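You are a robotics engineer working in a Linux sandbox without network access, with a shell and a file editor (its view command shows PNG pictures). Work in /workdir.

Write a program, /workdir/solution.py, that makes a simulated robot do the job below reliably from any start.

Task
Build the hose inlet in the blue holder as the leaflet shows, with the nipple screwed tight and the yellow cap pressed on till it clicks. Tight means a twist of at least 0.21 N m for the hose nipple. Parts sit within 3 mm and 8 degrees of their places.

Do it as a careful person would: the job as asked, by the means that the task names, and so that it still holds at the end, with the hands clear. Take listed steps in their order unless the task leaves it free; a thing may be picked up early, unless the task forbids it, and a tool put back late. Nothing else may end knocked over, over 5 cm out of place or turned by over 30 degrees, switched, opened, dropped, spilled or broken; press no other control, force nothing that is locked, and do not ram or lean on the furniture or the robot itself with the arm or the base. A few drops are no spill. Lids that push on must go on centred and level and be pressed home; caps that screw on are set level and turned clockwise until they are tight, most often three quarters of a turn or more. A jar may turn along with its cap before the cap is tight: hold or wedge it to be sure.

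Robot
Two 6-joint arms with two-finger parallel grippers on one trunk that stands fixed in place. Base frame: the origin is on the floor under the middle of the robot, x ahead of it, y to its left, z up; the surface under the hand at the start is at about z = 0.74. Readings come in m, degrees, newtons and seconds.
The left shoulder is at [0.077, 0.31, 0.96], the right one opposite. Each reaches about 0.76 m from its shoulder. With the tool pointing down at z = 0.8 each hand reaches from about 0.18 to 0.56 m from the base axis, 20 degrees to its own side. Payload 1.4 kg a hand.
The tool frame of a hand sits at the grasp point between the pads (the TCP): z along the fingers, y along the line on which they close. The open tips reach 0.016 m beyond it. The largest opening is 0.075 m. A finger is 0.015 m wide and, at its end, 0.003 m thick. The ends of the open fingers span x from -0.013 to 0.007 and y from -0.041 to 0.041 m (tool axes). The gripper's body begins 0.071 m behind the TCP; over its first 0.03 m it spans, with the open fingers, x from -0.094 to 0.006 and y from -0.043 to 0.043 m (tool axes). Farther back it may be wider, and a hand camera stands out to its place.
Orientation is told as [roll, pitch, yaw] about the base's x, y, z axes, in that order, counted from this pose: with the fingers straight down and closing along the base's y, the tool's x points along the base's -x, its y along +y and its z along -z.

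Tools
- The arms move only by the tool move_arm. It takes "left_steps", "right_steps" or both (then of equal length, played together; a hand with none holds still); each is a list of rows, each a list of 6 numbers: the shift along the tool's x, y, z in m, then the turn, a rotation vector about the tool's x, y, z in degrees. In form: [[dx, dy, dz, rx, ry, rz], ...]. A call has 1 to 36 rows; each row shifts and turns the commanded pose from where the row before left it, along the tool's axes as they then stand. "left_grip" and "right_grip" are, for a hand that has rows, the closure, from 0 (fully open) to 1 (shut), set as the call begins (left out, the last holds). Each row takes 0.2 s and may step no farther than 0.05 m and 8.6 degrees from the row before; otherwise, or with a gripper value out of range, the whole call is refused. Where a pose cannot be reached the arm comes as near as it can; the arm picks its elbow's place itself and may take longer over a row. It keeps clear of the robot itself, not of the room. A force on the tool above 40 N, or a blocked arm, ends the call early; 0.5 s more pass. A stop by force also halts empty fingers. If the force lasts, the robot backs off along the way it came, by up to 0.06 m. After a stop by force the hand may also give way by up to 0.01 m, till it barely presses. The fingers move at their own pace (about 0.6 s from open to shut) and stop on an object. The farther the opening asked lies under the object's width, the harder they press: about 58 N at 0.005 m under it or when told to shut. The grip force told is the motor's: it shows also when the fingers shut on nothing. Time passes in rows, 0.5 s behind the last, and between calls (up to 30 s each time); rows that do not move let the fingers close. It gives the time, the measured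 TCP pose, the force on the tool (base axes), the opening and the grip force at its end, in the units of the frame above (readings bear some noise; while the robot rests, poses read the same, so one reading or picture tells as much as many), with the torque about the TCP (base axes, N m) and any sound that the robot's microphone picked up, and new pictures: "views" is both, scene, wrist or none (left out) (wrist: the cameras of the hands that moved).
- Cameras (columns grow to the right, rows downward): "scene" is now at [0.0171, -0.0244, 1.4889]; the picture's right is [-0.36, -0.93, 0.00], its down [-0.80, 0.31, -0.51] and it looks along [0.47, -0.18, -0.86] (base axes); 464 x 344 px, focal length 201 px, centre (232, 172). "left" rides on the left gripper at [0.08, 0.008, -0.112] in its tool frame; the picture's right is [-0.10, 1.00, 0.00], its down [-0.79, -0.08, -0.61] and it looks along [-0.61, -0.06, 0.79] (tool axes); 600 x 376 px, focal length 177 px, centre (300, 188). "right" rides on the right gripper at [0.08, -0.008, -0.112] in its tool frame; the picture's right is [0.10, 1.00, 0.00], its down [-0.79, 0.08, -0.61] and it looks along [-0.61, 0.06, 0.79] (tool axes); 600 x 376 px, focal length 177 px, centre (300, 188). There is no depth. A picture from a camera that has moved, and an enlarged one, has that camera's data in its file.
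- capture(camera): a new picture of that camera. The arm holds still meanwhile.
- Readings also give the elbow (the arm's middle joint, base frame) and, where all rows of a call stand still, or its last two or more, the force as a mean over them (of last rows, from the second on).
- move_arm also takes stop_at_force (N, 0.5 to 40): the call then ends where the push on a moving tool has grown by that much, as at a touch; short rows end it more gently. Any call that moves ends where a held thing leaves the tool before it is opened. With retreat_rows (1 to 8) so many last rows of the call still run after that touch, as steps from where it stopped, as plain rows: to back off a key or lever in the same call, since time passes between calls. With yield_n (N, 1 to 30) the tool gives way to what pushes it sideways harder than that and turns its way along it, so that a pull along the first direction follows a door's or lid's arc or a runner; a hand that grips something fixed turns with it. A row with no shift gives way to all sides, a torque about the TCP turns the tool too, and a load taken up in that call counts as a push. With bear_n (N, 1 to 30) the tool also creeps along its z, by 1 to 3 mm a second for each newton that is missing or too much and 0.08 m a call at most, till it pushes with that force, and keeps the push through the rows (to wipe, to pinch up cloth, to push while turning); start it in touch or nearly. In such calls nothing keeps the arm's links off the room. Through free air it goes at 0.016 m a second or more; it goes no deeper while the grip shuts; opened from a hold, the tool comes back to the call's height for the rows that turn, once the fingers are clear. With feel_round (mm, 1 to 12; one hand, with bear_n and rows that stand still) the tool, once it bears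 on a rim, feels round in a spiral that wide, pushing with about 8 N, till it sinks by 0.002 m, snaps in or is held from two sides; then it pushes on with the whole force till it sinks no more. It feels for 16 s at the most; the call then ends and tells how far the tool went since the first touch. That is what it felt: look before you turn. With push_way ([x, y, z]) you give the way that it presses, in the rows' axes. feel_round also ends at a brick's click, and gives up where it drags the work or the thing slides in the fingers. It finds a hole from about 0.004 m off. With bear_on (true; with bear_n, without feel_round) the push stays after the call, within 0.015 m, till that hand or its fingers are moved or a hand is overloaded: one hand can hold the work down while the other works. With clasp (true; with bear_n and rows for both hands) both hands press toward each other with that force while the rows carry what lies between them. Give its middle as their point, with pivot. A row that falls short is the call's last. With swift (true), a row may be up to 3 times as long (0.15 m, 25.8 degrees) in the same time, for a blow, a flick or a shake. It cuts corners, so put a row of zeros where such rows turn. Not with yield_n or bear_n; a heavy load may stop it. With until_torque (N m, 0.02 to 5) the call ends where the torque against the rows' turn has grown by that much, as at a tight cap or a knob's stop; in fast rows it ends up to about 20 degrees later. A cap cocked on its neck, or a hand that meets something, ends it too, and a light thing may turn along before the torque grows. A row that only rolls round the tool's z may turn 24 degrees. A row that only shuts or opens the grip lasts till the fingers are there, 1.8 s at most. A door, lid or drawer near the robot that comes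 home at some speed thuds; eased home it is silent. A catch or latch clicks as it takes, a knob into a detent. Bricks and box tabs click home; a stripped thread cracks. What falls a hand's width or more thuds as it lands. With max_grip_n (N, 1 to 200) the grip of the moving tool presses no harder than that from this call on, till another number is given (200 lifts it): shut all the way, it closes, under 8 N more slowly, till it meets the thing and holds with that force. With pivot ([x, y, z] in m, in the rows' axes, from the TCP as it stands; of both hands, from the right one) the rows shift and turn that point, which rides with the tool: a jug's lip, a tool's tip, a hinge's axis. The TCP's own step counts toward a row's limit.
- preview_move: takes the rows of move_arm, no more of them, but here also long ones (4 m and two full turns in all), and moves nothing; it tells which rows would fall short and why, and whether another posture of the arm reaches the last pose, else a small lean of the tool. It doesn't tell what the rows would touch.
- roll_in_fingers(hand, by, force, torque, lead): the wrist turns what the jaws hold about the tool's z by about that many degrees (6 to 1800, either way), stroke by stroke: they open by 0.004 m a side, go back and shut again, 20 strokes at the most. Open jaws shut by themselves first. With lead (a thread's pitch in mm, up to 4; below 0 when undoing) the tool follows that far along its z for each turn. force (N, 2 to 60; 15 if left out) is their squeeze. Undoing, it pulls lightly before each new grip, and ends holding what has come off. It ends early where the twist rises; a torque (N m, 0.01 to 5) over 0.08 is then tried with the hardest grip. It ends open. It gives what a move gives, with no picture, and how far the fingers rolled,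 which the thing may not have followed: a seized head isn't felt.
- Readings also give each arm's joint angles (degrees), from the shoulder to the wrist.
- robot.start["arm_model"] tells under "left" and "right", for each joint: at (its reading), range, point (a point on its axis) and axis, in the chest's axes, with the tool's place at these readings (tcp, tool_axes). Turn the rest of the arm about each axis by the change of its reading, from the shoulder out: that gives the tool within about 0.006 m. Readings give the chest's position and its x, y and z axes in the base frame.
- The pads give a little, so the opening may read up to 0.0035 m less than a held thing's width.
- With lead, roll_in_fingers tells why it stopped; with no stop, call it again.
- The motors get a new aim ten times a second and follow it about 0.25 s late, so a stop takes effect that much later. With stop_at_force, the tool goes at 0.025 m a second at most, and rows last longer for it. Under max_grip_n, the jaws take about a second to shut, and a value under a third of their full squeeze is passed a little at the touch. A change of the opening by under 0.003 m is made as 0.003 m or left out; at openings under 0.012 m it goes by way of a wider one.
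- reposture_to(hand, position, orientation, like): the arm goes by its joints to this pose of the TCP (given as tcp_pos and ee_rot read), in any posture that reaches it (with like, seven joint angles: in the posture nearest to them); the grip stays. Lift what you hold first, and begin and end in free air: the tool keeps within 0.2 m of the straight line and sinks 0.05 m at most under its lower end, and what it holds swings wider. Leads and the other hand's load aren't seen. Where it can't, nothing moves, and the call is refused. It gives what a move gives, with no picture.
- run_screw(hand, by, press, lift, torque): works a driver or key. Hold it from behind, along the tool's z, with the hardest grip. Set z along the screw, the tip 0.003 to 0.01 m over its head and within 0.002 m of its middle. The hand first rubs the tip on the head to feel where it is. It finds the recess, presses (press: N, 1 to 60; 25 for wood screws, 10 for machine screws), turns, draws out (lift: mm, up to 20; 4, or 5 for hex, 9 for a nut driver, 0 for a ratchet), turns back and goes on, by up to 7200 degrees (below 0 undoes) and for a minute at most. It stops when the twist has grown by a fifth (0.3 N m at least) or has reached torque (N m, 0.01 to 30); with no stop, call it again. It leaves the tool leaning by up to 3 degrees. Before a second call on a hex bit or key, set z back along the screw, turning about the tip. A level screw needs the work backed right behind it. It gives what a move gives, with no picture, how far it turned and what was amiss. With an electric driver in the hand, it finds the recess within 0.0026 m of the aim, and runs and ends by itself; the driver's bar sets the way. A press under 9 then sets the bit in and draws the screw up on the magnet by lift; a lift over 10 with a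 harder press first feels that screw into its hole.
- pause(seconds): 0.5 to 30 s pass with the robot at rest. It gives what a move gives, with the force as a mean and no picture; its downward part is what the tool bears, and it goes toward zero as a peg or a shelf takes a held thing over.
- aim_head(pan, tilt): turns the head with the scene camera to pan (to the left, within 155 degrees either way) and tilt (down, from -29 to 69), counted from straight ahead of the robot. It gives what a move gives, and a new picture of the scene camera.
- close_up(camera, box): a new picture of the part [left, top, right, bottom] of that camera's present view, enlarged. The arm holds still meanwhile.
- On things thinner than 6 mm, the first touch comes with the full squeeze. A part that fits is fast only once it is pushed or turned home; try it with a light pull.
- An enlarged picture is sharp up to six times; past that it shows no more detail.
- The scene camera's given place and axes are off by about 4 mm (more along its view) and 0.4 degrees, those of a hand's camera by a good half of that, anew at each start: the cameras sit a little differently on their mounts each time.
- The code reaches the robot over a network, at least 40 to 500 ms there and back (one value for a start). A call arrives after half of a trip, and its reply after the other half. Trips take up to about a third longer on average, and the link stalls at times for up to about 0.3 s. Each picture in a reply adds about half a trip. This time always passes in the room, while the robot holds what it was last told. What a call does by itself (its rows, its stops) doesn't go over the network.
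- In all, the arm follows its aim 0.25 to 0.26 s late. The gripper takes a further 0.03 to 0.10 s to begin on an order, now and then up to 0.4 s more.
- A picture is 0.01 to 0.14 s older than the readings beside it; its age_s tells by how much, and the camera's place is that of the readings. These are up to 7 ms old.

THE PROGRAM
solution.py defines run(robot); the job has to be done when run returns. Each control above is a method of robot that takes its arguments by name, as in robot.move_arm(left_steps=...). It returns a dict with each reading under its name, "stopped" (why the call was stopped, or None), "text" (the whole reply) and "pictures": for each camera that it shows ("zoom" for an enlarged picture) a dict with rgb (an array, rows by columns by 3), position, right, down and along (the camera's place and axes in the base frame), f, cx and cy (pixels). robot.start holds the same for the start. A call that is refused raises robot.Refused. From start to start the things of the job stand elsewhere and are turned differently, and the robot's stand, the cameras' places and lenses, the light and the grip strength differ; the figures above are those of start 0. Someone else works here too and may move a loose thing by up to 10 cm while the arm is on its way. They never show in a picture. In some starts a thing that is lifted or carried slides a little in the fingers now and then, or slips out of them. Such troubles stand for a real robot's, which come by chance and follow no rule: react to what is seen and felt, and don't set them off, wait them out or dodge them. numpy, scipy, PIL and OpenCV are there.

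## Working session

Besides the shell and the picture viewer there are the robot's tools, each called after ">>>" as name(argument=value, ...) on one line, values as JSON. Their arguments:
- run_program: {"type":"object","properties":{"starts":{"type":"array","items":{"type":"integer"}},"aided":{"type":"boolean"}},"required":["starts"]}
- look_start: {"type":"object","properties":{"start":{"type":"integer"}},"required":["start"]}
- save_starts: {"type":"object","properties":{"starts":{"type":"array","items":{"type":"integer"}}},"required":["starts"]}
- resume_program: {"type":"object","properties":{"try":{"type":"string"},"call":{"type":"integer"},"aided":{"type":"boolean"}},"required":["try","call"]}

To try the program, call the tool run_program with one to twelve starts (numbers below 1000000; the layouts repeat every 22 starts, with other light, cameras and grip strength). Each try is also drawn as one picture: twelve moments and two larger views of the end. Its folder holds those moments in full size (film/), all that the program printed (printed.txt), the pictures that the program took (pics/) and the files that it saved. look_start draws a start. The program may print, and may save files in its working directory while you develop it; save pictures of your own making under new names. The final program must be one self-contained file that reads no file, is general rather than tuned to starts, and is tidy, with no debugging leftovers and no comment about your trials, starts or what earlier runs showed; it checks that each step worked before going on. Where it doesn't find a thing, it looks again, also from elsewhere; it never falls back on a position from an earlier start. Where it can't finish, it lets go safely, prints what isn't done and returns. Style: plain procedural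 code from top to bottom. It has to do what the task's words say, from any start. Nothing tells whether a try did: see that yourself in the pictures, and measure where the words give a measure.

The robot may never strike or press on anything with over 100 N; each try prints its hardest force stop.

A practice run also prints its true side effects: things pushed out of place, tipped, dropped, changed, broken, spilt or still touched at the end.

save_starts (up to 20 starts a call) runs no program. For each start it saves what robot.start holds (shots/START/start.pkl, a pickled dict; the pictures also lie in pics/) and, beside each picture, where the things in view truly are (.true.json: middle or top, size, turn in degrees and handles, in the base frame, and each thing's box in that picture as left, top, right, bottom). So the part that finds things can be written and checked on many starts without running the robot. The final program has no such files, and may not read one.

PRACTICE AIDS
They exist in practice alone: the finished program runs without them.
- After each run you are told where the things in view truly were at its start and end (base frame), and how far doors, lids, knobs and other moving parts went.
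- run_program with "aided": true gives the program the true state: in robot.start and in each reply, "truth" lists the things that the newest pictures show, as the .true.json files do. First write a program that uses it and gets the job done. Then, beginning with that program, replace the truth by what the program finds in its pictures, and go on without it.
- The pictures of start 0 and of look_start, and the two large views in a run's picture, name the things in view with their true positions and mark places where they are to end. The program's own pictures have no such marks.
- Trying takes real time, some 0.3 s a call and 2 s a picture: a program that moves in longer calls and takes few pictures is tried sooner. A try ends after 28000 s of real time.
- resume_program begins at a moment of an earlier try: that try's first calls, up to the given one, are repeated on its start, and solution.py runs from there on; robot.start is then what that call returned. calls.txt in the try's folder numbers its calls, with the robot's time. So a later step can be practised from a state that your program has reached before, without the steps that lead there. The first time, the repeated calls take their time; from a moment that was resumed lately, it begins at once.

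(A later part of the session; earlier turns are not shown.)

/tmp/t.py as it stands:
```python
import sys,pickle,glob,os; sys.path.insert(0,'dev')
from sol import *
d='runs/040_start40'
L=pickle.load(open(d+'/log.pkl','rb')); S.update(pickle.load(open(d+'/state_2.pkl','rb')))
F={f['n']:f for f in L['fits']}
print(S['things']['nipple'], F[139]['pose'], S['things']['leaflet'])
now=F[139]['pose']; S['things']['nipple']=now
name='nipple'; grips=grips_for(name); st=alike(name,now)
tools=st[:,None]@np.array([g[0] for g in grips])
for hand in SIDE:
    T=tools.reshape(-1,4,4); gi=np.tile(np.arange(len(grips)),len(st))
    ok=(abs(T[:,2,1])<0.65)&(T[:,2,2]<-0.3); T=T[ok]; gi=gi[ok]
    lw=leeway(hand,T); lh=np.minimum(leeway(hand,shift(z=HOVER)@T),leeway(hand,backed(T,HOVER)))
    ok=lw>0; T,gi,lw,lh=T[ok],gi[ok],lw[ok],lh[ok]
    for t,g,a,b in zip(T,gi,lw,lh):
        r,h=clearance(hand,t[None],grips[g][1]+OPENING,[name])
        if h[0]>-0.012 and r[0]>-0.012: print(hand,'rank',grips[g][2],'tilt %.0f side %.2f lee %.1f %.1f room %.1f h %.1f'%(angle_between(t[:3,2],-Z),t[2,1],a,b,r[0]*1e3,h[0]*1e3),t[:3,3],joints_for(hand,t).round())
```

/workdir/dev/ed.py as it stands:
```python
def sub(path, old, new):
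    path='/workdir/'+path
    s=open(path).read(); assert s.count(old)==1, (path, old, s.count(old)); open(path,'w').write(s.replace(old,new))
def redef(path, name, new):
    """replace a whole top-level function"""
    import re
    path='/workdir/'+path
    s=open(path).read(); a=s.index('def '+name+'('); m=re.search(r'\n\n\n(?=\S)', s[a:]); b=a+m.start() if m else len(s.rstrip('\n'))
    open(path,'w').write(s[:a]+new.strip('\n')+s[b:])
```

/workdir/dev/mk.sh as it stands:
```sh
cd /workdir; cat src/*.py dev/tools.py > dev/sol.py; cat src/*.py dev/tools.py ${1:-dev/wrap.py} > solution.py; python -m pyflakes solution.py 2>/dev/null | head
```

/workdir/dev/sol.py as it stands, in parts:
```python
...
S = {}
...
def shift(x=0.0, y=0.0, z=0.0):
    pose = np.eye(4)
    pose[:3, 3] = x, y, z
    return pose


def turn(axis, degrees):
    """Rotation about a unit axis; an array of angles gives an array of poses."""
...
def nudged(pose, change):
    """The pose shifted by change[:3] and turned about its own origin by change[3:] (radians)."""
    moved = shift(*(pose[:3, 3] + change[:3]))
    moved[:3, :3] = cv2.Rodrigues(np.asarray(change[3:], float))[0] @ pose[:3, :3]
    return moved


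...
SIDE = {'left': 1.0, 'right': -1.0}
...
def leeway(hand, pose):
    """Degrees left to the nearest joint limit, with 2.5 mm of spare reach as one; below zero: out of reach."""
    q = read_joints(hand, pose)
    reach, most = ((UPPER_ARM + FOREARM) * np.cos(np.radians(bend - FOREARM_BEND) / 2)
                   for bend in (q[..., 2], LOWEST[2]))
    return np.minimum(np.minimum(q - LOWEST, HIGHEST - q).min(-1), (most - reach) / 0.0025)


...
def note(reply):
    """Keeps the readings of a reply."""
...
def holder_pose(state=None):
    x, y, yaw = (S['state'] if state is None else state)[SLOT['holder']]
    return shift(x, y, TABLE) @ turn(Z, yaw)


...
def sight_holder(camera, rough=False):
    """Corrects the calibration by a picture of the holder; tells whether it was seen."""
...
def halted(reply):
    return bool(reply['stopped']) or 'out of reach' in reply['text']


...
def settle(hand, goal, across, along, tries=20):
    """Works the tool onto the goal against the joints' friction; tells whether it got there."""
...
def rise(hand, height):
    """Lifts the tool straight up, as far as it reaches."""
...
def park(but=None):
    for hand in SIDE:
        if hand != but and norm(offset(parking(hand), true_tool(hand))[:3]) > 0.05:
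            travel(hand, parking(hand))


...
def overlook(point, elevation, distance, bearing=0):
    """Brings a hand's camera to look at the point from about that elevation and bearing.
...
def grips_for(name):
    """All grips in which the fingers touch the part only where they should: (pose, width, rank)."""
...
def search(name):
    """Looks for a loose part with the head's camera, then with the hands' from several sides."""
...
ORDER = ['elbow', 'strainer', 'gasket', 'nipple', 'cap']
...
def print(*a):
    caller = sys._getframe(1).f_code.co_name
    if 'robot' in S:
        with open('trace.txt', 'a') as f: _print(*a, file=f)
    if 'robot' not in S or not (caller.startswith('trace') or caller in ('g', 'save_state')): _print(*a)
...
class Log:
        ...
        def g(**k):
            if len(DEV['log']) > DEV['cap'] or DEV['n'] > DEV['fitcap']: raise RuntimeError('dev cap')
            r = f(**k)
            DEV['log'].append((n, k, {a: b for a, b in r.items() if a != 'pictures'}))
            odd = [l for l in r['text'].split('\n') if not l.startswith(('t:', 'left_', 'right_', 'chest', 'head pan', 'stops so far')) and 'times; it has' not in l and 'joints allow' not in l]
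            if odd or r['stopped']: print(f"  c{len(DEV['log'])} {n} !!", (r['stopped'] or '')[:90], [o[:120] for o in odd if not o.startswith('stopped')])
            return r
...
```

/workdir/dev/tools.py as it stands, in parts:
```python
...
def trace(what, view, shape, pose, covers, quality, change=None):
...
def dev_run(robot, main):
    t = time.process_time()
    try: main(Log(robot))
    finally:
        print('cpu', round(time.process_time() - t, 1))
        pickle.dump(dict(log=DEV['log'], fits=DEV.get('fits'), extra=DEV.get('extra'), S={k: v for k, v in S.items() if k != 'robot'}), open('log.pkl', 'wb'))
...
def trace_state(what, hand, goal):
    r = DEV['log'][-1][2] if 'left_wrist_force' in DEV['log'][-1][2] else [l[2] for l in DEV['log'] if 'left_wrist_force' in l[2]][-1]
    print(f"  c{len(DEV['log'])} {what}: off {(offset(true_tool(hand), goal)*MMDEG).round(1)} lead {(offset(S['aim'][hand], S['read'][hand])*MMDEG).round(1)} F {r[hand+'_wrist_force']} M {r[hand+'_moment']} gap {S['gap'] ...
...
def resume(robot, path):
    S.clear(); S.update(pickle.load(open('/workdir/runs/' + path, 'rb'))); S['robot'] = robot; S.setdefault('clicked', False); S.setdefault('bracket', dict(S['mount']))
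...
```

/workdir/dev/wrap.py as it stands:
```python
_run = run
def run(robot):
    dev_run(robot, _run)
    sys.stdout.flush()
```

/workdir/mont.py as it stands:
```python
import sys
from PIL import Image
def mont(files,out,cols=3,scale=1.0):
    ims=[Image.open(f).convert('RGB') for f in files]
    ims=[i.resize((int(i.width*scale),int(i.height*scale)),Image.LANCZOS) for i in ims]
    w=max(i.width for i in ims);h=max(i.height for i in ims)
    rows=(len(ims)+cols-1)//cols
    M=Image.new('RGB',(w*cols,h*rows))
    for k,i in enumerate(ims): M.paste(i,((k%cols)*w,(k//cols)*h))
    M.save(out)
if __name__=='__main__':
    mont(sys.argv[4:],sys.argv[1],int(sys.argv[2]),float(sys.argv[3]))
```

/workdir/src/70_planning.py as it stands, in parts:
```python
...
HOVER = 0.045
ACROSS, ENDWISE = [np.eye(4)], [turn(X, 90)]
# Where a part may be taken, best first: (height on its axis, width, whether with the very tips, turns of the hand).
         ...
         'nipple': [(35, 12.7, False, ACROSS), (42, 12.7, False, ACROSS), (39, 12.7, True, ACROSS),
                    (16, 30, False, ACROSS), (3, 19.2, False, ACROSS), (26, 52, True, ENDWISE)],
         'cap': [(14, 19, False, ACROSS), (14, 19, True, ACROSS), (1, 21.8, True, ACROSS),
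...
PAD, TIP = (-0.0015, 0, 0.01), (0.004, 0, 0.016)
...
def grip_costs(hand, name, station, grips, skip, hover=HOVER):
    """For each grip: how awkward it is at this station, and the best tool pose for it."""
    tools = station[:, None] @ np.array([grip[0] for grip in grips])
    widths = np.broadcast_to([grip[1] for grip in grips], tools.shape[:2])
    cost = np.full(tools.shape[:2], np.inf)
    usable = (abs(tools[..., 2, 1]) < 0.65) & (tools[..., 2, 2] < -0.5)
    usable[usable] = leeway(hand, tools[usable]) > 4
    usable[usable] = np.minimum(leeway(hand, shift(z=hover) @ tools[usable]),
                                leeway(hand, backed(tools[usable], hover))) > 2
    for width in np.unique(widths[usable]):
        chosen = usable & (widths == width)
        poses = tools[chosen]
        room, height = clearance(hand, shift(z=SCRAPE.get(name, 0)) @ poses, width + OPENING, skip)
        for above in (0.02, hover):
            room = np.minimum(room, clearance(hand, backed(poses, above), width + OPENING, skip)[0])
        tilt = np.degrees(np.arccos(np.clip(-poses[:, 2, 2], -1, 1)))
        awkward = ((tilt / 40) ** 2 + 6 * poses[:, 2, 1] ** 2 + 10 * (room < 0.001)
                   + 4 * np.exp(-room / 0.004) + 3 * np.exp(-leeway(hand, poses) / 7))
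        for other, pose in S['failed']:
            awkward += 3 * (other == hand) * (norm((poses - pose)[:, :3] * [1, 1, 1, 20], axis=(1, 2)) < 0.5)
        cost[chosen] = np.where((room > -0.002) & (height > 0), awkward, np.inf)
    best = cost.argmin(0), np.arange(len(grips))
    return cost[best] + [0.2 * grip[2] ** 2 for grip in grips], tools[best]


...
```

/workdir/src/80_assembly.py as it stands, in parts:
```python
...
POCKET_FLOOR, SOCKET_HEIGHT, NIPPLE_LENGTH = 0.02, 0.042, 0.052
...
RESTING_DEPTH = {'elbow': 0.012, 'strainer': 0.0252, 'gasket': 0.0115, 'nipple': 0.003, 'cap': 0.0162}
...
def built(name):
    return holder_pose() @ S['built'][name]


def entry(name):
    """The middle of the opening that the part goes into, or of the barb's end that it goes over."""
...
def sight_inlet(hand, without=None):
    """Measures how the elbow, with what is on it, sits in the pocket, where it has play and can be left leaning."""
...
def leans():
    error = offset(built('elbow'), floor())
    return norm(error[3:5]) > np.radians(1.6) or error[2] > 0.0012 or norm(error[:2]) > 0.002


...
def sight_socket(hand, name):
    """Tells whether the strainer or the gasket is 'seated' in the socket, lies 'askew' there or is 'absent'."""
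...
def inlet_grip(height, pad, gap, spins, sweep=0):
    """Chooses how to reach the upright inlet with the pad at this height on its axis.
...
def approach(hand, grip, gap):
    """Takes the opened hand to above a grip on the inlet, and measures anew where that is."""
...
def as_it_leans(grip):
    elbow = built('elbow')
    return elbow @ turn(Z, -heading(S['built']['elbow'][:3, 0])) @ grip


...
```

```bash
cd /workdir && sh dev/mk.sh; python /tmp/t.py | head -60; python - <<'E'
import pickle
L=pickle.load(open('dev/layouts.pkl','rb'))
print(type(L))
try:
    for k,v in list(L.items())[:2]: print(k,v)
except Exception as e: print(L[:2])
E
```

```text
[[-0.005  1.     0.003  0.677]
 [-0.011  0.003 -1.     0.016]
 [-1.    -0.005  0.011  0.753]
 [ 0.     0.     0.     1.   ]] [[-0.001  0.999  0.035  0.674]
 [-0.016  0.035 -0.999  0.018]
 [-1.    -0.002  0.016  0.755]
 [ 0.     0.     0.     1.   ]] [[-0.036  0.999 -0.006  0.75 ]
 [-0.999 -0.036 -0.002 -0.006]
 [-0.002  0.006  1.     0.74 ]
 [ 0.     0.     0.     1.   ]]
left rank 3 tilt 42 side -0.50 lee 0.7 1.1 room 35.0 h -1.2 [0.67  0.006 0.763] [ 18.  84.  35.  23.  70. 108.]
left rank 3 tilt 53 side 0.50 lee 3.8 3.7 room 35.0 h -4.6 [0.672 0.01  0.76 ] [ 21.  78.  43.  14.  58. -66.]
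right rank 0 tilt 29 side 0.00 lee 0.0 0.0 room 35.0 h 7.6 [ 0.676 -0.023  0.763] [ 21.  77.  32.  61.  63. -69.]
right rank 0 tilt 34 side 0.00 lee 0.0 0.0 room 35.0 h 7.3 [ 0.676 -0.024  0.763] [ 20.  78.  32.  59.  58. -69.]
right rank 0 tilt 39 side 0.00 lee 0.0 0.0 room 34.1 h 7.0 [ 0.676 -0.024  0.762] [ 18.  78.  32.  57.  53. -69.]
right rank 0 tilt 44 side 0.00 lee 0.0 0.0 room 30.4 h 6.8 [ 0.676 -0.025  0.761] [ 17.  79.  32.  55.  48. -69.]
right rank 0 tilt 49 side 0.00 lee 0.0 0.0 room 26.3 h 6.6 [ 0.676 -0.025  0.761] [ 16.  80.  32.  53.  43. -69.]
right rank 0 tilt 54 side 0.00 lee 0.0 0.0 room 21.9 h -7.0 [ 0.676 -0.026  0.76 ] [ 15.  81.  32.  50.  38. -69.]
right rank 1 tilt 1 side 0.00 lee 0.0 0.0 room 35.0 h 10.7 [ 0.676 -0.025  0.765] [ 28.  77.  32.  71.  91. -64.]
right rank 1 tilt 14 side 0.00 lee 0.0 0.0 room 35.0 h 9.0 [ 0.676 -0.028  0.765] [ 24.  77.  32.  66.  77. -67.]
right rank 1 tilt 29 side 0.00 lee 0.0 0.0 room 35.0 h 7.7 [ 0.676 -0.03   0.763] [ 20.  77.  32.  61.  63. -69.]
right rank 1 tilt 34 side 0.00 lee 0.0 0.0 room 35.0 h 7.4 [ 0.676 -0.031  0.763] [ 19.  78.  32.  59.  58. -70.]
right rank 1 tilt 39 side 0.00 lee 0.0 0.0 room 33.1 h 7.1 [ 0.676 -0.031  0.762] [ 18.  78.  32.  57.  53. -70.]
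right rank 1 tilt 44 side 0.00 lee 0.0 0.0 room 29.3 h 6.9 [ 0.676 -0.032  0.762] [ 17.  79.  32.  55.  48. -70.]
right rank 1 tilt 49 side 0.00 lee 0.0 0.0 room 25.1 h 6.7 [ 0.676 -0.032  0.761] [ 15.  80.  32.  53.  43. -70.]
right rank 1 tilt 54 side 0.00 lee 0.0 0.0 room 20.6 h -6.9 [ 0.676 -0.033  0.76 ] [ 14.  81.  32.  51.  38. -70.]
right rank 2 tilt 1 side 0.00 lee 0.0 0.0 room 35.0 h 13.8 [ 0.676 -0.022  0.769] [ 28.  77.  32.  71.  91. -64.]
right rank 2 tilt 14 side 0.00 lee 0.0 0.0 room 35.0 h 12.0 [ 0.676 -0.026  0.768] [ 24.  76.  32.  66.  77. -67.]
right rank 2 tilt 29 side 0.00 lee 0.0 0.0 room 35.0 h 10.3 [ 0.676 -0.029  0.766] [ 20.  77.  32.  61.  63. -69.]
right rank 2 tilt 34 side 0.00 lee 0.0 0.0 room 35.0 h 9.8 [ 0.676 -0.03   0.765] [ 19.  77.  32.  59.  58. -70.]
right rank 2 tilt 39 side 0.00 lee 0.0 0.0 room 34.3 h 9.3 [ 0.676 -0.03   0.764] [ 18.  78.  32.  58.  53. -70.]
right rank 2 tilt 44 side 0.00 lee 0.0 0.0 room 30.4 h 8.9 [ 0.676 -0.031  0.764] [ 17.  79.  32.  56.  48. -70.]
right rank 2 tilt 49 side 0.00 lee 0.0 0.0 room 26.0 h 8.6 [ 0.676 -0.032  0.763] [ 15.  80.  32.  53.  43. -70.]
right rank 2 tilt 54 side 0.00 lee 0.0 0.0 room 21.4 h -5.3 [ 0.676 -0.032  0.762] [ 14.  81.  32.  51.  38. -69.]
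right rank 3 tilt 31 side 0.00 lee 0.0 0.0 room 21.0 h 9.6 [0.675 0.006 0.764] [ 35.  81.  32.  85. 115. -53.]
right rank 3 tilt 16 side 0.00 lee 0.0 0.0 room 35.0 h 9.8 [0.675 0.004 0.765] [ 33.  79.  32.  77. 104. -58.]
right rank 3 tilt 1 side 0.00 lee 0.0 0.0 room 35.0 h 10.3 [0.675 0.001 0.765] [ 30.  77.  32.  71.  91. -62.]
right rank 3 tilt 14 side 0.00 lee 0.0 0.0 room 35.0 h 8.6 [ 0.675 -0.002  0.764] [ 26.  77.  32.  65.  77. -65.]
right rank 3 tilt 29 side 0.00 lee 0.0 0.0 room 35.0 h 7.3 [ 0.675 -0.004  0.763] [ 22.  77.  32.  60.  63. -67.]
right rank 3 tilt 34 side 0.00 lee 0.0 0.0 room 35.0 h 7.0 [ 0.675 -0.005  0.762] [ 21.  78.  32.  58.  58. -67.]
right rank 3 tilt 39 side 0.00 lee 0.0 0.0 room 35.0 h 6.7 [ 0.675 -0.005  0.762] [ 20.  78.  32.  56.  53. -67.]
right rank 3 tilt 44 side 0.00 lee 0.0 0.0 room 33.4 h 6.5 [ 0.675 -0.006  0.761] [ 19.  79.  32.  53.  48. -67.]
right rank 3 tilt 49 side 0.00 lee 0.0 0.0 room 29.5 h 6.3 [ 0.675 -0.006  0.76 ] [ 18.  80.  32.  51.  43. -67.]
right rank 3 tilt 54 side 0.00 lee 0.0 0.0 room 25.5 h -7.3 [ 0.675 -0.007  0.76 ] [ 17.  81.  32.  48.  38. -66.]
right rank 0 tilt 32 side -0.26 lee 0.0 0.0 room 35.0 h 3.8 [ 0.674 -0.023  0.763] [ 22.  78.  32.  46.  68. -69.]
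right rank 0 tilt 37 side -0.26 lee 0.0 0.0 room 35.0 h 3.5 [ 0.674 -0.024  0.762] [ 21.  78.  32.  44.  62. -70.]
right rank 0 tilt 41 side -0.26 lee 0.0 0.0 room 35.0 h 3.2 [ 0.674 -0.024  0.762] [ 19.  79.  32.  42.  57. -70.]
right rank 0 tilt 46 side -0.26 lee 0.0 0.0 room 35.0 h 3.0 [ 0.674 -0.025  0.761] [ 18.  80.  32.  40.  52. -70.]
right rank 0 tilt 51 side -0.26 lee 0.0 0.0 room 35.0 h 2.9 [ 0.674 -0.025  0.761] [ 17.  81.  32.  38.  47. -70.]
right rank 0 tilt 55 side -0.26 lee 0.0 0.0 room 27.3 h -7.2 [ 0.675 -0.026  0.76 ] [ 16.  82.  32.  35.  41. -70.]
right rank 1 tilt 15 side -0.26 lee 0.0 0.0 room 35.0 h 6.9 [ 0.673 -0.025  0.765] [ 29.  78.  32.  57.  98. -64.]
right rank 1 tilt 20 side -0.26 lee 0.0 0.0 room 35.0 h 5.2 [ 0.673 -0.028  0.764] [ 26.  77.  32.  52.  83. -67.]
right rank 1 tilt 32 side -0.26 lee 0.0 0.0 room 35.0 h 3.9 [ 0.674 -0.03   0.763] [ 22.  78.  32.  46.  67. -70.]
right rank 1 tilt 37 side -0.26 lee 0.0 0.0 room 35.0 h 3.6 [ 0.674 -0.031  0.763] [ 20.  78.  32.  44.  62. -70.]
right rank 1 tilt 41 side -0.26 lee 0.0 0.0 room 35.0 h 3.3 [ 0.674 -0.031  0.762] [ 19.  79.  32.  43.  57. -71.]
right rank 1 tilt 46 side -0.26 lee 0.0 0.0 room 35.0 h 3.1 [ 0.674 -0.032  0.761] [ 18.  80.  32.  41.  52. -71.]
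right rank 1 tilt 51 side -0.26 lee 0.0 0.0 room 35.0 h 3.0 [ 0.675 -0.032  0.761] [ 16.  81.  32.  38.  46. -71.]
right rank 1 tilt 55 side -0.26 lee 0.0 0.0 room 26.9 h -7.1 [ 0.675 -0.033  0.76 ] [ 15.  82.  32.  36.  41. -71.]
right rank 2 tilt 15 side -0.26 lee 0.0 0.0 room 35.0 h 10.0 [ 0.672 -0.022  0.768] [ 30.  77.  32.  58.  98. -63.]
right rank 2 tilt 20 side -0.26 lee 0.0 0.0 room 35.0 h 8.1 [ 0.673 -0.026  0.767] [ 26.  77.  32.  52.  83. -67.]
<class 'dict'>
0 {'things': {'leaflet': array([[-0.03277594,  0.9994544 , -0.00407939,  0.72771107],
       [-0.9994606 , -0.03278402, -0.00193052,  0.03980346],
       [-0.00206321,  0.00401392,  0.99998982,  0.73994729],
       [ 0.        ,  0.        ,  0.        ,  1.        ]]), 'board': array([[ 0.63903841, -0.76916097,  0.00461549,  0.45941773],
       [ 0.76915426,  0.6390537 ,  0.003477  ,  0.17152332],
       [-0.00562391,  0.00132809,  0.9999833 ,  0.73793299],
       [ 0.        ,  0.        ,  0.        ,  1.        ]]), 'elbow': array([[-9.06768364e-01, -4.21604572e-01, -4.55186760e-03,
         3.04490773e-01],
       [ 4.21599428e-01, -9.06779788e-01,  2.08282968e-03,
        -1.48323372e-01],
       [-5.00567206e-03, -3.04207187e-05,  9.99987471e-01,
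         7.37976980e-01],
       [ 0.00000000e+00,  0.00000000e+00,  0.00000000e+00,
         1.00000000e+00]]), 'nipple': array([[-0.03118493,  0.8430755 ,  0.53689031,  0.41479876],
       [-0.03817331,  0.53575507, -0.84351011, -0.0205031 ],
       [-0.99878441, -0.04679968,  0.0154755 ,  0.75223551],
       [ 0.        ,  0.        ,  0.        ,  1.        ]]), 'cap': array([[ 0.99950918, -0.03129399, -0.0014472 ,  0.52658525],
       [ 0.03129067,  0.99950776, -0.00226572,  0.04302788],
       [ 0.00151739,  0.00221932,  0.99999639,  0.73951062],
       [ 0.        ,  0.        ,  0.        ,  1.        ]]), 'strainer': array([[ 9.99998152e-01,  8.24240940e-04,  1.73663019e-03,
         5.18407308e-01],
       [-8.25019441e-04,  9.99999559e-01,  4.47613757e-04,
        -1.59899490e-01],
       [-1.73626049e-03, -4.49045684e-04,  9.99998392e-01,
         7.39598986e-01],
       [ 0.00000000e+00,  0.00000000e+00,  0.00000000e+00,
         1.00000000e+00]]), 'gasket': array([[ 9.99986983e-01,  5.08539388e-03,  4.15583197e-04,
         4.57601568e-01],
       [-5.08564359e-03,  9.99986887e-01,  6.02036568e-04,
         1.72305874e-01],
       [-4.12516155e-04, -6.04142239e-04,  9.99999732e-01,
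         7.59674968e-01],
       [ 0.00000000e+00,  0.00000000e+00,  0.00000000e+00,
         1.00000000e+00]])}, 'state': array([ 5.02945232e-01, -5.71263596e-02, -8.97127747e+01, -8.35885821e-08,
       -8.46702779e-09,  6.30574588e-05,  1.34451756e-03, -2.40023205e-03,
        7.14934080e-07,  0.00000000e+00,  0.00000000e+00,  0.00000000e+00,
        0.00000000e+00,  0.00000000e+00,  0.00000000e+00,  0.00000000e+00,
        0.00000000e+00,  0.00000000e+00,  0.00000000e+00,  0.00000000e+00,
        0.00000000e+00,  0.00000000e+00,  0.00000000e+00,  0.00000000e+00,
        0.00000000e+00,  0.00000000e+00,  0.00000000e+00,  0.00000000e+00,
        0.00000000e+00,  0.00000000e+00,  0.00000000e+00,  0.00000000e+00,
        0.00000000e+00,  0.00000000e+00,  0.00000000e+00,  0.00000000e+00,
        0.00000000e+00,  0.00000000e+00,  0.00000000e+00,  0.00000000e+00,
        0.00000000e+00,  0.00000000e+00,  0.00000000e+00,  0.00000000e+00,
        0.00000000e+00,  0.00000000e+00,  0.00000000e+00,  0.00000000e+00,
        0.00000000e+00,  0.00000000e+00,  0.00000000e+00])}
1 {'things': {'leaflet': array([[-6.12011678e-02,  9.98113405e-01,  4.90375661e-03,
         6.46448080e-01],
       [-9.98125182e-01, -6.12040249e-02,  4.34566311e-04,
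        -1.35636903e-02],
       [ 7.33876102e-04, -4.86796699e-03,  9.99987882e-01,
         7.39354220e-01],
       [ 0.00000000e+00,  0.00000000e+00,  0.00000000e+00,
         1.00000000e+00]]), 'board': array([[ 0.05157769, -0.99866752,  0.00171271,  0.45359424],
       [ 0.99866061,  0.05158421,  0.0040072 ,  0.22759564],
       [-0.00409021,  0.00150373,  0.9999905 ,  0.7385275 ],
       [ 0.        ,  0.        ,  0.        ,  1.        ]]), 'elbow': array([[ 9.95187922e-01, -9.79837869e-02, -4.21340491e-04,
         4.23010793e-01],
       [ 9.79846154e-02,  9.95183340e-01,  3.02234404e-03,
        -1.31693231e-01],
       [ 1.23170322e-04, -3.04908517e-03,  9.99995344e-01,
         7.38827105e-01],
       [ 0.00000000e+00,  0.00000000e+00,  0.00000000e+00,
         1.00000000e+00]]), 'cap': array([[ 9.99995011e-01,  8.27075290e-04, -3.04844123e-03,
         3.27858605e-01],
       [-8.27582491e-04,  9.99999644e-01, -1.65122659e-04,
         4.09556248e-02],
       [ 3.04830358e-03,  1.67644672e-04,  9.99995340e-01,
         7.39446194e-01],
       [ 0.00000000e+00,  0.00000000e+00,  0.00000000e+00,
         1.00000000e+00]]), 'strainer': array([[ 9.99973162e-01, -7.23754155e-03,  1.13742348e-03,
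         5.18160534e-01],
       [ 7.23775607e-03,  9.99973790e-01, -1.84601286e-04,
         7.77962187e-02],
       [-1.13605761e-03,  1.92828726e-04,  9.99999336e-01,
         7.39315317e-01],
       [ 0.00000000e+00,  0.00000000e+00,  0.00000000e+00,
         1.00000000e+00]]), 'nipple': array([[-0.00649444, -0.45927683,  0.88826945,  0.56649764],
       [ 0.00862889,  0.88822937,  0.4593192 ,  0.08501092],
       [-0.99994168,  0.0106478 , -0.00180551,  0.75245205],
       [ 0.        ,  0.        ,  0.        ,  1.        ]]), 'gasket': array([[ 9.99998565e-01,  1.69385278e-03,  4.74992991e-06,
         4.50378965e-01],
       [-1.69385337e-03,  9.99998557e-01,  1.28185623e-04,
         2.27005047e-01],
       [-4.53279549e-06, -1.28193484e-04,  9.99999992e-01,
         7.60055018e-01],
       [ 0.00000000e+00,  0.00000000e+00,  0.00000000e+00,
         1.00000000e+00]])}, 'state': array([ 4.48284707e-01,  2.45765742e-03, -8.97190381e+01, -1.42828306e-07,
        4.45307176e-08,  1.99930508e-03, -1.28293227e-03, -4.78471913e-03,
        3.71572508e-06,  0.00000000e+00,  0.00000000e+00,  0.00000000e+00,
        0.00000000e+00,  0.00000000e+00,  0.00000000e+00,  0.00000000e+00,
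        0.00000000e+00,  0.00000000e+00,  0.00000000e+00,  0.00000000e+00,
        0.00000000e+00,  0.00000000e+00,  0.00000000e+00,  0.00000000e+00,
        0.00000000e+00,  0.00000000e+00,  0.00000000e+00,  0.00000000e+00,
        0.00000000e+00,  0.00000000e+00,  0.00000000e+00,  0.00000000e+00,
        0.00000000e+00,  0.00000000e+00,  0.00000000e+00,  0.00000000e+00,
        0.00000000e+00,  0.00000000e+00,  0.00000000e+00,  0.00000000e+00,
        0.00000000e+00,  0.00000000e+00,  0.00000000e+00,  0.00000000e+00,
        0.00000000e+00,  0.00000000e+00,  0.00000000e+00,  0.00000000e+00,
        0.00000000e+00,  0.00000000e+00,  0.00000000e+00])}Traceback (most recent call last):
  File "/tmp/t.py", line 17, in <module>
    if h[0]>-0.012 and r[0]>-0.012: print(hand,'rank',grips[g][2],'tilt %.0f side %.2f lee %.1f %.1f room %.1f h %.1f'%(angle_between(t[:3,2],-Z),t[2,1],a,b,r[0]*1e3,h[0]*1e3),t[:3,3],joints_for(hand,t).round())
                                    ~~~~~^^^^^^^^^^^^^^^^^^^^^^^^^^^^^^^^^^^^^^^^^^^^^^^^^^^^^^^^^^^^^^^^^^^^^^^^^^^^^^^^^^^^^^^^^^^^^^^^^^^^^^^^^^^^^^^^^^^^^^^^^^^^^^^^^^^^^^^^^^^^^^^^^^^^^^^^^^^^^^^^^^^^^^^^^^
  File "/workdir/dev/sol.py", line 1915, in print
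    if 'robot' not in S or not (caller.startswith('trace') or caller in ('g', 'save_state')): _print(*a)
                                                                                              ~~~~~~^^^^
BrokenPipeError: [Errno 32] Broken pipe
```

```bash
cd /workdir && sed -i 's/ok=lw>0;/ok=lw>2;/' /tmp/t.py && python /tmp/t.py | tail -n +11 | cut -c1-120 | head -30; python - <<'E'
import sys; sys.path.insert(0,'dev')
from sol import *
from collections import Counter
for n in ORDER: print(n, Counter(g[2] for g in grips_for(n)))
E
```

```text
left rank 3 tilt 53 side 0.50 lee 3.8 3.7 room 35.0 h -4.6 [0.672 0.01  0.76 ] [ 21.  78.  43.  14.  58. -66.]
right rank 0 tilt 51 side -0.50 lee 2.7 2.3 room 21.1 h 0.1 [ 0.673 -0.025  0.761] [ 19.  80.  38.  21.  56. -73.]
right rank 0 tilt 55 side -0.50 lee 2.9 2.8 room 22.7 h -0.0 [ 0.673 -0.025  0.76 ] [ 18.  80.  38.  19.  50. -73.]
right rank 0 tilt 59 side -0.50 lee 2.6 2.9 room 19.7 h -7.7 [ 0.674 -0.026  0.759] [ 16.  82.  37.  17.  44. -73.]
right rank 1 tilt 48 side -0.50 lee 2.8 2.1 room 23.6 h 0.4 [ 0.673 -0.031  0.761] [ 20.  79.  38.  23.  61. -73.]
right rank 1 tilt 51 side -0.50 lee 3.4 3.0 room 21.2 h 0.2 [ 0.673 -0.032  0.761] [ 18.  79.  40.  21.  55. -73.]
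right rank 1 tilt 55 side -0.50 lee 3.5 3.4 room 22.9 h 0.1 [ 0.673 -0.032  0.76 ] [ 17.  80.  40.  19.  50. -73.]
right rank 1 tilt 59 side -0.50 lee 3.2 3.4 room 19.9 h -7.6 [ 0.674 -0.033  0.759] [ 16.  81.  39.  17.  44. -73.]
right rank 2 tilt 48 side -0.50 lee 3.1 2.4 room 25.6 h 2.3 [ 0.671 -0.031  0.763] [ 20.  78.  39.  23.  61. -73.]
right rank 2 tilt 51 side -0.50 lee 3.8 3.3 room 23.0 h 2.0 [ 0.672 -0.031  0.763] [ 19.  78.  41.  20.  55. -73.]
right rank 2 tilt 55 side -0.50 lee 3.9 3.7 room 22.0 h 1.7 [ 0.672 -0.032  0.762] [ 17.  79.  41.  18.  50. -73.]
right rank 2 tilt 59 side -0.50 lee 3.5 3.7 room 20.6 h -6.2 [ 0.673 -0.033  0.761] [ 16.  81.  39.  17.  44. -73.]
elbow Counter({0: 696, 2: 359, 1: 80})
strainer Counter({0: 40, 2: 28, 1: 22, 3: 1})
gasket Counter({0: 40})
nipple Counter({3: 40, 1: 31, 2: 31, 0: 28, 4: 3, 5: 1})
cap Counter({2: 40, 0: 38, 1: 34, 3: 1})
```

```bash
cd /workdir && cat dev/pr.sh dev/show.py dev/ed.py; grep -n "STATE\|Done\|Trying\|Given" runs/040_start39/trace.txt | head -20; awk '/STATE 3/{f=1} f' runs/040_start39/trace.txt | cut -c1-200 | head -50
```

```text
f=/workdir/runs/$1/trace.txt; [ -f $f ] || f=/workdir/runs/$1/printed.txt; cut -c1-${2:-170} $f | grep -v "holder \(left\|right\) q=\(0.[89]\|1\)"
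import pickle,sys
D=pickle.load(open(f'runs/{sys.argv[1]}/log.pkl','rb')); hand=sys.argv[2]
off=int(sys.argv[5]) if len(sys.argv)>5 else 0
for i in range(int(sys.argv[3]),int(sys.argv[4])+1):
    n,k,r=D['log'][i-1-off]
    if hand+'_tcp_pos' in r:
        print(i,n,len(k.get(hand+'_steps',[])),{a:b for a,b in k.items() if 'steps' not in a},r['t'],r[hand+'_tcp_pos'],r[hand+'_ee_rot'],'F',r[hand+'_wrist_force'],'M',r[hand+'_moment'],r[hand+'_finger_gap'],r[hand+'_gripper_force'],(r['stopped'] or '')[:70])
    else: print(i,n)
def sub(path, old, new):
    path='/workdir/'+path
    s=open(path).read(); assert s.count(old)==1, (path, old, s.count(old)); open(path,'w').write(s.replace(old,new))
def redef(path, name, new):
    """replace a whole top-level function"""
    import re
    path='/workdir/'+path
    s=open(path).read(); a=s.index('def '+name+'('); m=re.search(r'\n\n\n(?=\S)', s[a:]); b=a+m.start() if m else len(s.rstrip('\n'))
    open(path,'w').write(s[:a]+new.strip('\n')+s[b:])
32:Trying again: the nipple slipped from the fingers
62:Done: elbow into the holder
63:STATE 4 call 162
98:Trying again: the fingers missed the strainer
137:Done: strainer into the elbow
138:STATE 3 call 328
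392:Given up: the gasket was not found
STATE 3 call 328
  plan gasket cost 3.8 st 1/5 rank 0 slant 35 from [0.548 0.02  0.774] tilt 35 to [ 0.497 -0.15   0.82 ] tilt 35
  [105] c331 gasket right q=1.00 [-1.9  2.2  2.7  0.4 -0.1 -0.9]
  [106] c333 gasket right q=1.00 [-0.5  0.2  0.2  0.6 -0.6 -0.3]
  c334 at grip: off [-0.2  0.   0.6  0.2  0.   0.1] lead [-1.4  0.9 -2.6 -0.2  0.4  0.1] F [-4.6, -3.3, 1.0] M [-0.02, -0.04, -0.02] gap 0.0312 grip 0.0
  c335 gripped: off [-1.4  0.3 -3.8 -0.1  0.5  0. ] lead [-0.2  0.6  1.7  0.1 -0.   0.2] F [0.6, -0.2, -1.0] M [-0.01, 0.0, -0.02] gap 0.0168 grip 10.5
  [107] c339 held gasket right q=1.00 [-0.5 -1.4 -0.6 -1.1 -1.5 -1. ]
  [108] c341 held gasket right q=1.00 [0.6 0.1 0.1 0.  0.2 0.3]
  [109] c342 holder right q=0.89 [ 1.3 -0.6  0.3  0.2 -0.2 -0.3]
  [110] c343 held gasket right q=1.00 [-0.  0.  0. -0. -0.  0.]
  [111] c344 inlet right q=0.74 [-0.6  0.6  0.  -0.  -0.  -0.8]
  [112] c347 holder right q=0.90 [-0.7  0.9 -0.3  0.1  0.1  0.1]
  [113] c348 held gasket right q=0.91 [-0.3 -0.5 -0.  -0.1 -0.  -0.2]
  [114] c349 inlet right q=0.74 [-0.   1.5  0.1 -0.   0.  -1. ]
  c349 line_up 0.0156: off [ 0.2 -0.5  1.5 -0.1 -0.6 -0.3] lead [-0.9 -0.9 -2.6 -0.3  0.4 -0.1] F [0.0, 0.2, 1.1] M [-0.03, -0.01, 0.0] gap 0.0168 grip 11.1
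  [115] c352 holder right q=0.88 [ 0.5 -0.8  0.2 -0.1  0.  -0.1]
  [116] c353 held gasket right q=1.00 [-0.   0.3  0.   0.1 -0.   0.4]
  [117] c354 inlet right q=0.76 [-0.2  0.9  0.   0.  -0.  -1.2]
  c354 line_up 0.0097: off [ 0.1  0.1  0.7 -0.  -0.  -0.1] lead [-0.4 -0.6 -2.7 -0.2  0.2 -0. ] F [0.3, -0.6, 0.9] M [-0.01, -0.03, 0.01] gap 0.0168 grip 10.3
  [118] c361 holder right q=0.97 [0.6 2.2 1.  0.1 0.1 0.1]
  [119] c362 inlet right q=0.70 [-0.8  0.3  0.  -0.  -0.1 -0.5]
  [120] c363 socket gasket ring 0.57 outside 0.375
c363 NOTE gasket askew leans False
c363 NOTE inlet_grip right tilt 10.0 sweep 0
  [121] c366 holder right q=0.94 [ 0.1 -1.7 -1.  -0.   0.2 -0.1]
  [122] c367 inlet right q=0.77 [ 0.1 -0.7  1.2 -0.3 -0.4 -0.3]
  [123] c380 holder right q=0.96 [-0.2  2.9  0.4  0.1  0.1  0.3]
  [124] c381 inlet right q=0.66 [-0.2  0.4  0.  -0.   0.  -1.5]
  [125] c382 socket gasket ring 0.69 outside 0.221
c382 NOTE gasket askew leans False
c382 NOTE inlet_grip right tilt 10.0 sweep 0
  [126] c385 holder right q=0.99 [ 0.2 -1.1 -0.1  0.1  0.1 -0.1]
  [127] c386 inlet right q=0.91 [-0.3  0.4  0.  -0.  -0.  -0.1]
  [128] c402 holder right q=0.96 [-1.7  1.3  0.8  0.4  0.4  0.2]
  [129] c403 inlet right q=0.74 [-0.3  0.2  0.   0.  -0.   0.7]
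  [130] c404 socket gasket ring 0.65 outside 0.244
c404 NOTE gasket askew leans False
c404 NOTE inlet_grip right tilt 10.0 sweep 0
  [131] c407 holder right q=0.96 [ 0.8 -0.3 -0.3  0.1  0.   0. ]
  [132] c408 inlet right q=0.93 [-0.3  0.5  0.   0.  -0.  -0.1]
  [133] c423 holder right q=0.92 [-1.8  1.3  0.4  0.1  0.4  0.3]
  [134] c424 inlet right q=0.69 [-0.4  0.1 -0.   0.   0.  -0.7]
  [135] c425 socket gasket ring 0.67 outside 0.292
c425 NOTE gasket askew leans False
c425 NOTE inlet_grip right tilt 10.0 sweep 0
  [136] c428 holder right q=0.97 [ 1.2  0.2 -0.7  0.2 -0.1  0. ]
  [137] c429 inlet right q=0.93 [-0.2  0.5  0.   0.  -0.  -0.1]
  [138] c444 holder right q=0.99 [-1.8  0.5  0.5 -0.1  0.3  0.2]
  [139] c445 inlet right q=0.70 [-0.2  0.4 -0.  -0.   0.   0.2]
  [140] c446 socket gasket ring 0.70 outside 0.221
```

```bash
cd /workdir && python dev/show.py 040_start39 right 329 340 | cut -c1-210; cat runs/040_start39/printed.txt | tail -12 | cut -c1-300; cd runs/040_start39 && python ../../mont.py /tmp/m.png 3 0.8 fit_106.jpg fit_107.jpg fit_116.jpg fit_120.jpg fit_125.jpg fit_140.jpg
```

```text
329 move_arm 8 {} 451.3 [0.5515, 0.0179, 0.8191] [-1.7, -32.7, 31.6] F [-3.6, -2.6, 0.4] M [0.01, -0.02, -0.01] 0.0312 0.1 
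330 move_arm 1 {'right_grip': 0.5866666666666667, 'max_grip_n': 200} 452.2 [0.5517, 0.0177, 0.8194] [-1.7, -32.7, 31.6] F [-0.8, -0.6, 0.3] M [0.0, 0.01, 0.03] 0.0312 0.1 
331 close_up
332 move_arm 6 {} 454.5 [0.5513, 0.0199, 0.7898] [-1.6, -32.6, 31.7] F [-0.3, -0.9, -0.5] M [-0.01, 0.03, 0.01] 0.0312 0.1 
333 close_up
334 move_arm 4 {} 456.3 [0.5494, 0.0201, 0.7729] [-1.4, -32.5, 31.7] F [-4.6, -3.3, 1.0] M [-0.02, -0.04, -0.02] 0.0312 0.0 
335 move_arm 1 {'right_grip': 1.0, 'max_grip_n': 8} 458.2 [0.5482, 0.0204, 0.7686] [-1.4, -32.0, 31.6] F [0.6, -0.2, -1.0] M [-0.01, 0.0, -0.02] 0.0168 10.5 
336 move_arm 2 {} 459.3 [0.5468, 0.0194, 0.7707] [-1.4, -31.6, 31.7] F [-0.2, 0.0, -1.3] M [-0.01, -0.03, -0.02] 0.0168 10.7 
337 move_arm 1 {} 460.3 [0.549, 0.0196, 0.7763] [-1.3, -31.8, 31.6] F [4.8, 3.7, -1.0] M [-0.02, 0.02, -0.05] 0.0168 9.9 
338 move_arm 8 {} 462.6 [0.5472, 0.0203, 0.8117] [-1.3, -31.8, 31.7] F [0.3, 0.3, -0.8] M [0.01, 0.02, -0.01] 0.0168 10.6 
339 close_up
340 move_arm 8 {} 465.4 [0.4977, -0.1499, 0.8416] [-2.6, -30.5, 2.5] F [3.6, 0.9, -0.2] M [0.0, 0.05, -0.01] 0.0168 10.4 
Trying again: the nipple slipped from the fingers
Done: elbow into the holder
Trying again: the fingers missed the strainer
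Done: strainer into the elbow
Given up: the gasket was not found
Not done: gasket onto the strainer, nipple screwed tight, cap pressed on
cpu 181.5
```

View /tmp/m.png

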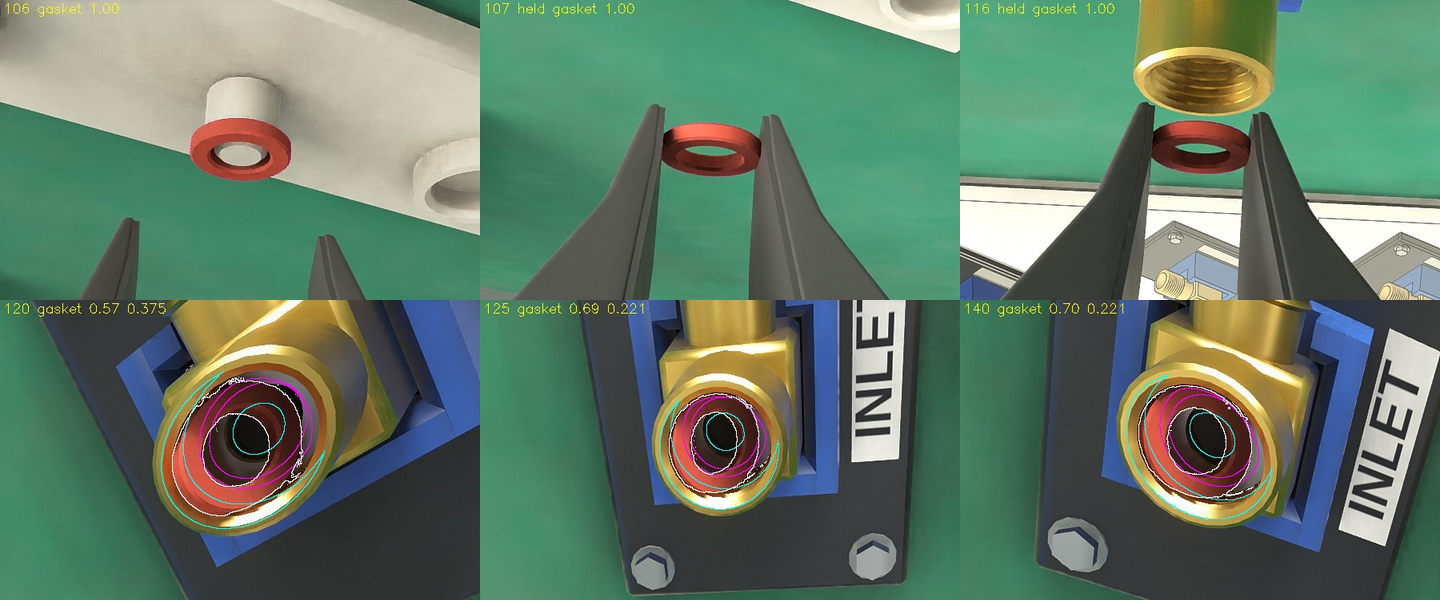

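```bash
cd /workdir && cat > /tmp/t2.py <<'E'
import pickle,glob,numpy as np
np.set_printoptions(precision=1,suppress=True,linewidth=200)
R=[]
for d in sorted(glob.glob('runs/040_*')+glob.glob('runs/039_*')):
    try: L=pickle.load(open(d+'/log.pkl','rb'))['log']
    except Exception as e: continue
    prev={}
    for i,(n,k,r) in enumerate(L):
        if n!='move_arm': continue
        for h in ('left','right'):
            if h+'_steps' in k:
                st=np.array(k[h+'_steps'])
                still=abs(st).max()<1e-3
                if still and h in prev and prev[h][0]==i-1:
                    _,k0,r0=prev[h]
                    s0=np.array(k0[h+'_steps'])
                    R.append((d[5:],i+1,k.get(h+'_grip'),k.get('max_grip_n'),len(s0),np.linalg.norm(s0[-1,:3])*1e3,(np.array(r[h+'_tcp_pos'])-r0[h+'_tcp_pos'])*1e3,np.linalg.norm(r0[h+'_wrist_force']),r[h+'_tcp_pos'][0]))
                prev[h]=(i,k,r)
pickle.dump(R,open('/tmp/R.pkl','wb'))
for f in (8,10,12,30,40,200):
    r=[x for x in R if x[3]==f]
    dz=np.array([x[6][2] for x in r]); n=np.array([np.linalg.norm(x[6]) for x in r])
    print(f,len(r),'dz pct',np.percentile(dz,[0,5,25,50,75,95,100]),'norm',np.percentile(n,[50,90,99]))
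r=[x for x in R if x[3] in (8,10,12)]
for x in sorted(r,key=lambda x:x[6][2])[:22]: print(x[0],x[1],x[3],'rows',x[4],'last %.1f'%x[5],x[6],'F %.1f x %.2f'%(x[7],x[8]))
r=[x for x in R if x[3]==200]
for lo,hi in ((0,1),(1,3),(3,5),(5,50)):
  for f0,f1 in ((0,2),(2,4),(4,50)):
    n=[np.linalg.norm(x[6]) for x in r if lo<=x[5]<hi and f0<=x[7]<f1]
    if n: print('last',lo,hi,'F',f0,f1,len(n),np.percentile(n,[50,90,100]))
E
python /tmp/t2.py
```

```text
8 23 dz pct [-4.3 -2.3 -1.8 -0.9 -0.2  0.2  0.7] norm [1.2 2.4 4.1]
10 30 dz pct [-3.3 -2.4 -1.6 -0.8  0.3  0.9  1.2] norm [1.4 3.1 4.3]
12 21 dz pct [-3.5 -3.5 -1.7 -1.2  0.2  2.6  3.4] norm [1.9 3.5 3.9]
30 30 dz pct [-2.9 -2.5 -1.3 -0.7 -0.   0.4  0.7] norm [1.1 2.5 3. ]
40 53 dz pct [-1.8 -1.2 -0.5 -0.1  0.1  0.4  0.7] norm [0.9 1.6 3.9]
200 644 dz pct [-6.7 -1.8 -0.4 -0.1  0.2  1.   3.3] norm [0.8 1.9 3.8]
040_start39 335 8 rows 4 last 3.9 [-1.2  0.3 -4.3] F 5.7 x 0.55
039_start17 689 12 rows 1 last 0.6 [-1.8  0.4 -3.5] F 1.0 x 0.54
040_start32 459 12 rows 1 last 0.9 [-1.6 -0.5 -3.5] F 0.4 x 0.55
040_start40 179 10 rows 1 last 2.3 [-1.7 -1.4 -3.3] F 5.1 x 0.52
039_start23 500 12 rows 1 last 1.3 [-0.9 -1.4 -2.7] F 1.2 x 0.33
040_start26 123 10 rows 1 last 1.4 [-1.4 -0.7 -2.7] F 3.9 x 0.59
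039_start19 495 12 rows 1 last 0.8 [-0.7 -0.7 -2.6] F 1.8 x 0.54
039_start8 414 12 rows 1 last 1.2 [-0.8 -0.4 -2.4] F 0.9 x 0.52
040_start38 172 8 rows 1 last 0.4 [-0.9 -1.  -2.3] F 1.5 x 0.44
039_start23 114 10 rows 1 last 2.2 [-0.3  0.6 -2.1] F 1.0 x 0.52
040_start33 268 8 rows 1 last 0.6 [-0.8 -1.  -2.1] F 0.9 x 0.40
039_start8 133 8 rows 1 last 0.5 [-0.1  0.3 -2. ] F 0.7 x 0.49
040_start30 147 8 rows 4 last 4.0 [-0.6  0.7 -2. ] F 0.9 x 0.48
040_start40 321 8 rows 1 last 0.6 [-0.1 -1.2 -1.9] F 0.8 x 0.44
040_start27 488 12 rows 1 last 0.8 [-1.5  0.4 -1.7] F 1.5 x 0.47
039_start22 101 10 rows 1 last 0.5 [ 0.5 -0.8 -1.7] F 0.9 x 0.51
040_start30 106 10 rows 1 last 0.6 [-0.2 -0.8 -1.7] F 1.0 x 0.39
039_start18 144 10 rows 1 last 0.5 [ 0.7  0.3 -1.6] F 0.6 x 0.34
039_start23 160 8 rows 1 last 0.4 [-0.6 -0.1 -1.6] F 1.4 x 0.45
039_start16 95 10 rows 1 last 0.9 [ 0.2 -0.5 -1.6] F 1.6 x 0.60
040_start32 100 10 rows 1 last 0.5 [ 0.  -0.5 -1.6] F 0.5 x 0.33
039_start17 316 10 rows 1 last 0.7 [-0.4  2.9 -1.5] F 1.4 x 0.53
last 0 1 F 0 2 46 [0.8 1.6 2.8]
last 0 1 F 2 4 11 [1.2 1.5 3. ]
last 0 1 F 4 50 3 [0.7 0.8 0.8]
last 1 3 F 0 2 127 [0.5 1.9 4.3]
last 1 3 F 2 4 64 [0.8 2.7 7. ]
last 1 3 F 4 50 30 [0.8 2.3 3.3]
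last 3 5 F 0 2 59 [0.4 1.1 1.9]
last 3 5 F 2 4 32 [0.8 2.  3.8]
last 3 5 F 4 50 18 [1.  1.5 2.9]
last 5 50 F 0 2 88 [0.7 1.9 4.8]
last 5 50 F 2 4 86 [0.8 1.7 3.1]
last 5 50 F 4 50 80 [1.1 2.3 5.5]
```

```bash
cd /workdir && grep -c askew runs/03[89]_*/trace.txt runs/040_*/trace.txt 2>/dev/null | grep -v ":0"; python - <<'E'
import sys; sys.path.insert(0,'dev')
from ed import *
sub('src/70_planning.py',"ACROSS, ENDWISE = [np.eye(4)], [turn(X, 90)]","ACROSS, ENDWISE = [np.eye(4)], [turn(X, 90), turn(X, -90)]")
sub('src/70_planning.py',"(16, 30, False, ACROSS), (3, 19.2, False, ACROSS), (26, 52, True, ENDWISE)],","(16, 30, False, ACROSS), (26, 52, False, ENDWISE), (3, 19.2, False, ACROSS)],")
sub('src/70_planning.py',"    usable[usable] = leeway(hand, tools[usable]) > 4\n","    usable[usable] = leeway(hand, tools[usable]) > 2.5\n")
sub('src/70_planning.py',"""        awkward = ((tilt / 40) ** 2 + 6 * poses[:, 2, 1] ** 2 + 10 * (room < 0.001)
                   + 4 * np.exp(-room / 0.004) + 3 * np.exp(-leeway(hand, poses) / 7))
""","""        spare = leeway(hand, poses)
        awkward = ((tilt / 40) ** 2 + 6 * poses[:, 2, 1] ** 2 + 10 * (room < 0.001) + 4 * np.exp(-room / 0.004)
                   + 10 * (spare < 4) + 3 * np.exp(-spare / 7))
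""")
redef('src/80_assembly.py','jog','''
def jog(spin):
    """Reaches into the socket with the shut finger tips, and presses on one side of a part that lies askew there."""
    S['width'] = 0
    hand, grip, _ = inlet_grip(SOCKET_HEIGHT, (0, 0, TIP[2]), 0, spin + np.array([0, -15, 15, -30, 30]))
    approach(hand, grip, 0)
    settle(hand, shift(z=0.008) @ as_it_leans(grip), 0.001, 0.002)
    sight_holder(hand)
    settle(hand, shift(z=0.003) @ as_it_leans(grip), 0.0006, 0.002)
    for depth in (0.001, 0.004, 0.007):
        settle(hand, shift(z=-depth) @ as_it_leans(grip), 0.001, 0.001, 2)
        trace_state(f'jog {depth}', hand, as_it_leans(grip))
    settle(hand, shift(z=0.004) @ as_it_leans(grip), 0.002, 0.002, 4)
    rise(hand, HOVER)
''')
E
cat >> dev/tools.py <<'E'
def resume_at(robot, run_, K, call):
    """state K of a run, with the commands advanced to that call"""
    resume(robot, f'{run_}/state_{K}.pkl')
    import re
    first = int(re.search(rf'STATE {K} call (\d+)', open(f'/workdir/runs/{run_}/trace.txt').read()).group(1))
    for n, k, r in pickle.load(open(f'/workdir/runs/{run_}/log.pkl', 'rb'))['log'][first:call]:
        if n == 'move_arm':
            note(r)
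            for h in SIDE:
                for row in k.get(h + '_steps', []):
                    S['aim'][h] = S['aim'][h] @ nudged(np.eye(4), np.r_[row[:3], np.radians(row[3:])])
                if h + '_steps' in k and halted(r): S['aim'][h] = S['read'][h]
def truth_of(word):
    r = S['robot'].capture(camera='scene')
    print('TRUTH', [t for t in r.get('truth', []) if word in str(t)][:2])
E
cat > dev/exp30.py <<'E'
def rest(robot):
    resume_at(robot, '040_start39', 3, 363)
    S['things'].pop('gasket')
    S['built']['gasket'] = inv(holder_pose()) @ built('elbow') @ shift(z=SOCKET_HEIGHT - RESTING_DEPTH['gasket'])
    for spin in (90, 210, -30):
        jog(spin)
        hand = overlook(entry('gasket')[:3, 3], 72, 0.17, 0)
        sight_holder(hand); sight_inlet(hand, 'gasket')
        print(spin, sight_socket(hand, 'gasket'), leans())
    park()
def run(robot):
    dev_run(robot, rest)
E
sh dev/mk.sh dev/exp30.py; ls runs | tail -3; cat runs/040_start39/calls.txt | sed -n 360,365p | cut -c1-100
```

```text
runs/040_start39/trace.txt:24
040_start39
040_start40
040_start41
360 483.9 s move_arm
361 484.1 s close_up
362 484.6 s close_up
363 485.3 s close_up
364 487.7 s move_arm
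365 488.8 s move_arm
```

```bash
cd /workdir && sed -i 's/(90, 210, -30)/(0, 120, -120)/' dev/exp30.py && sh dev/mk.sh dev/exp30.py
```

```text
(no output)
```

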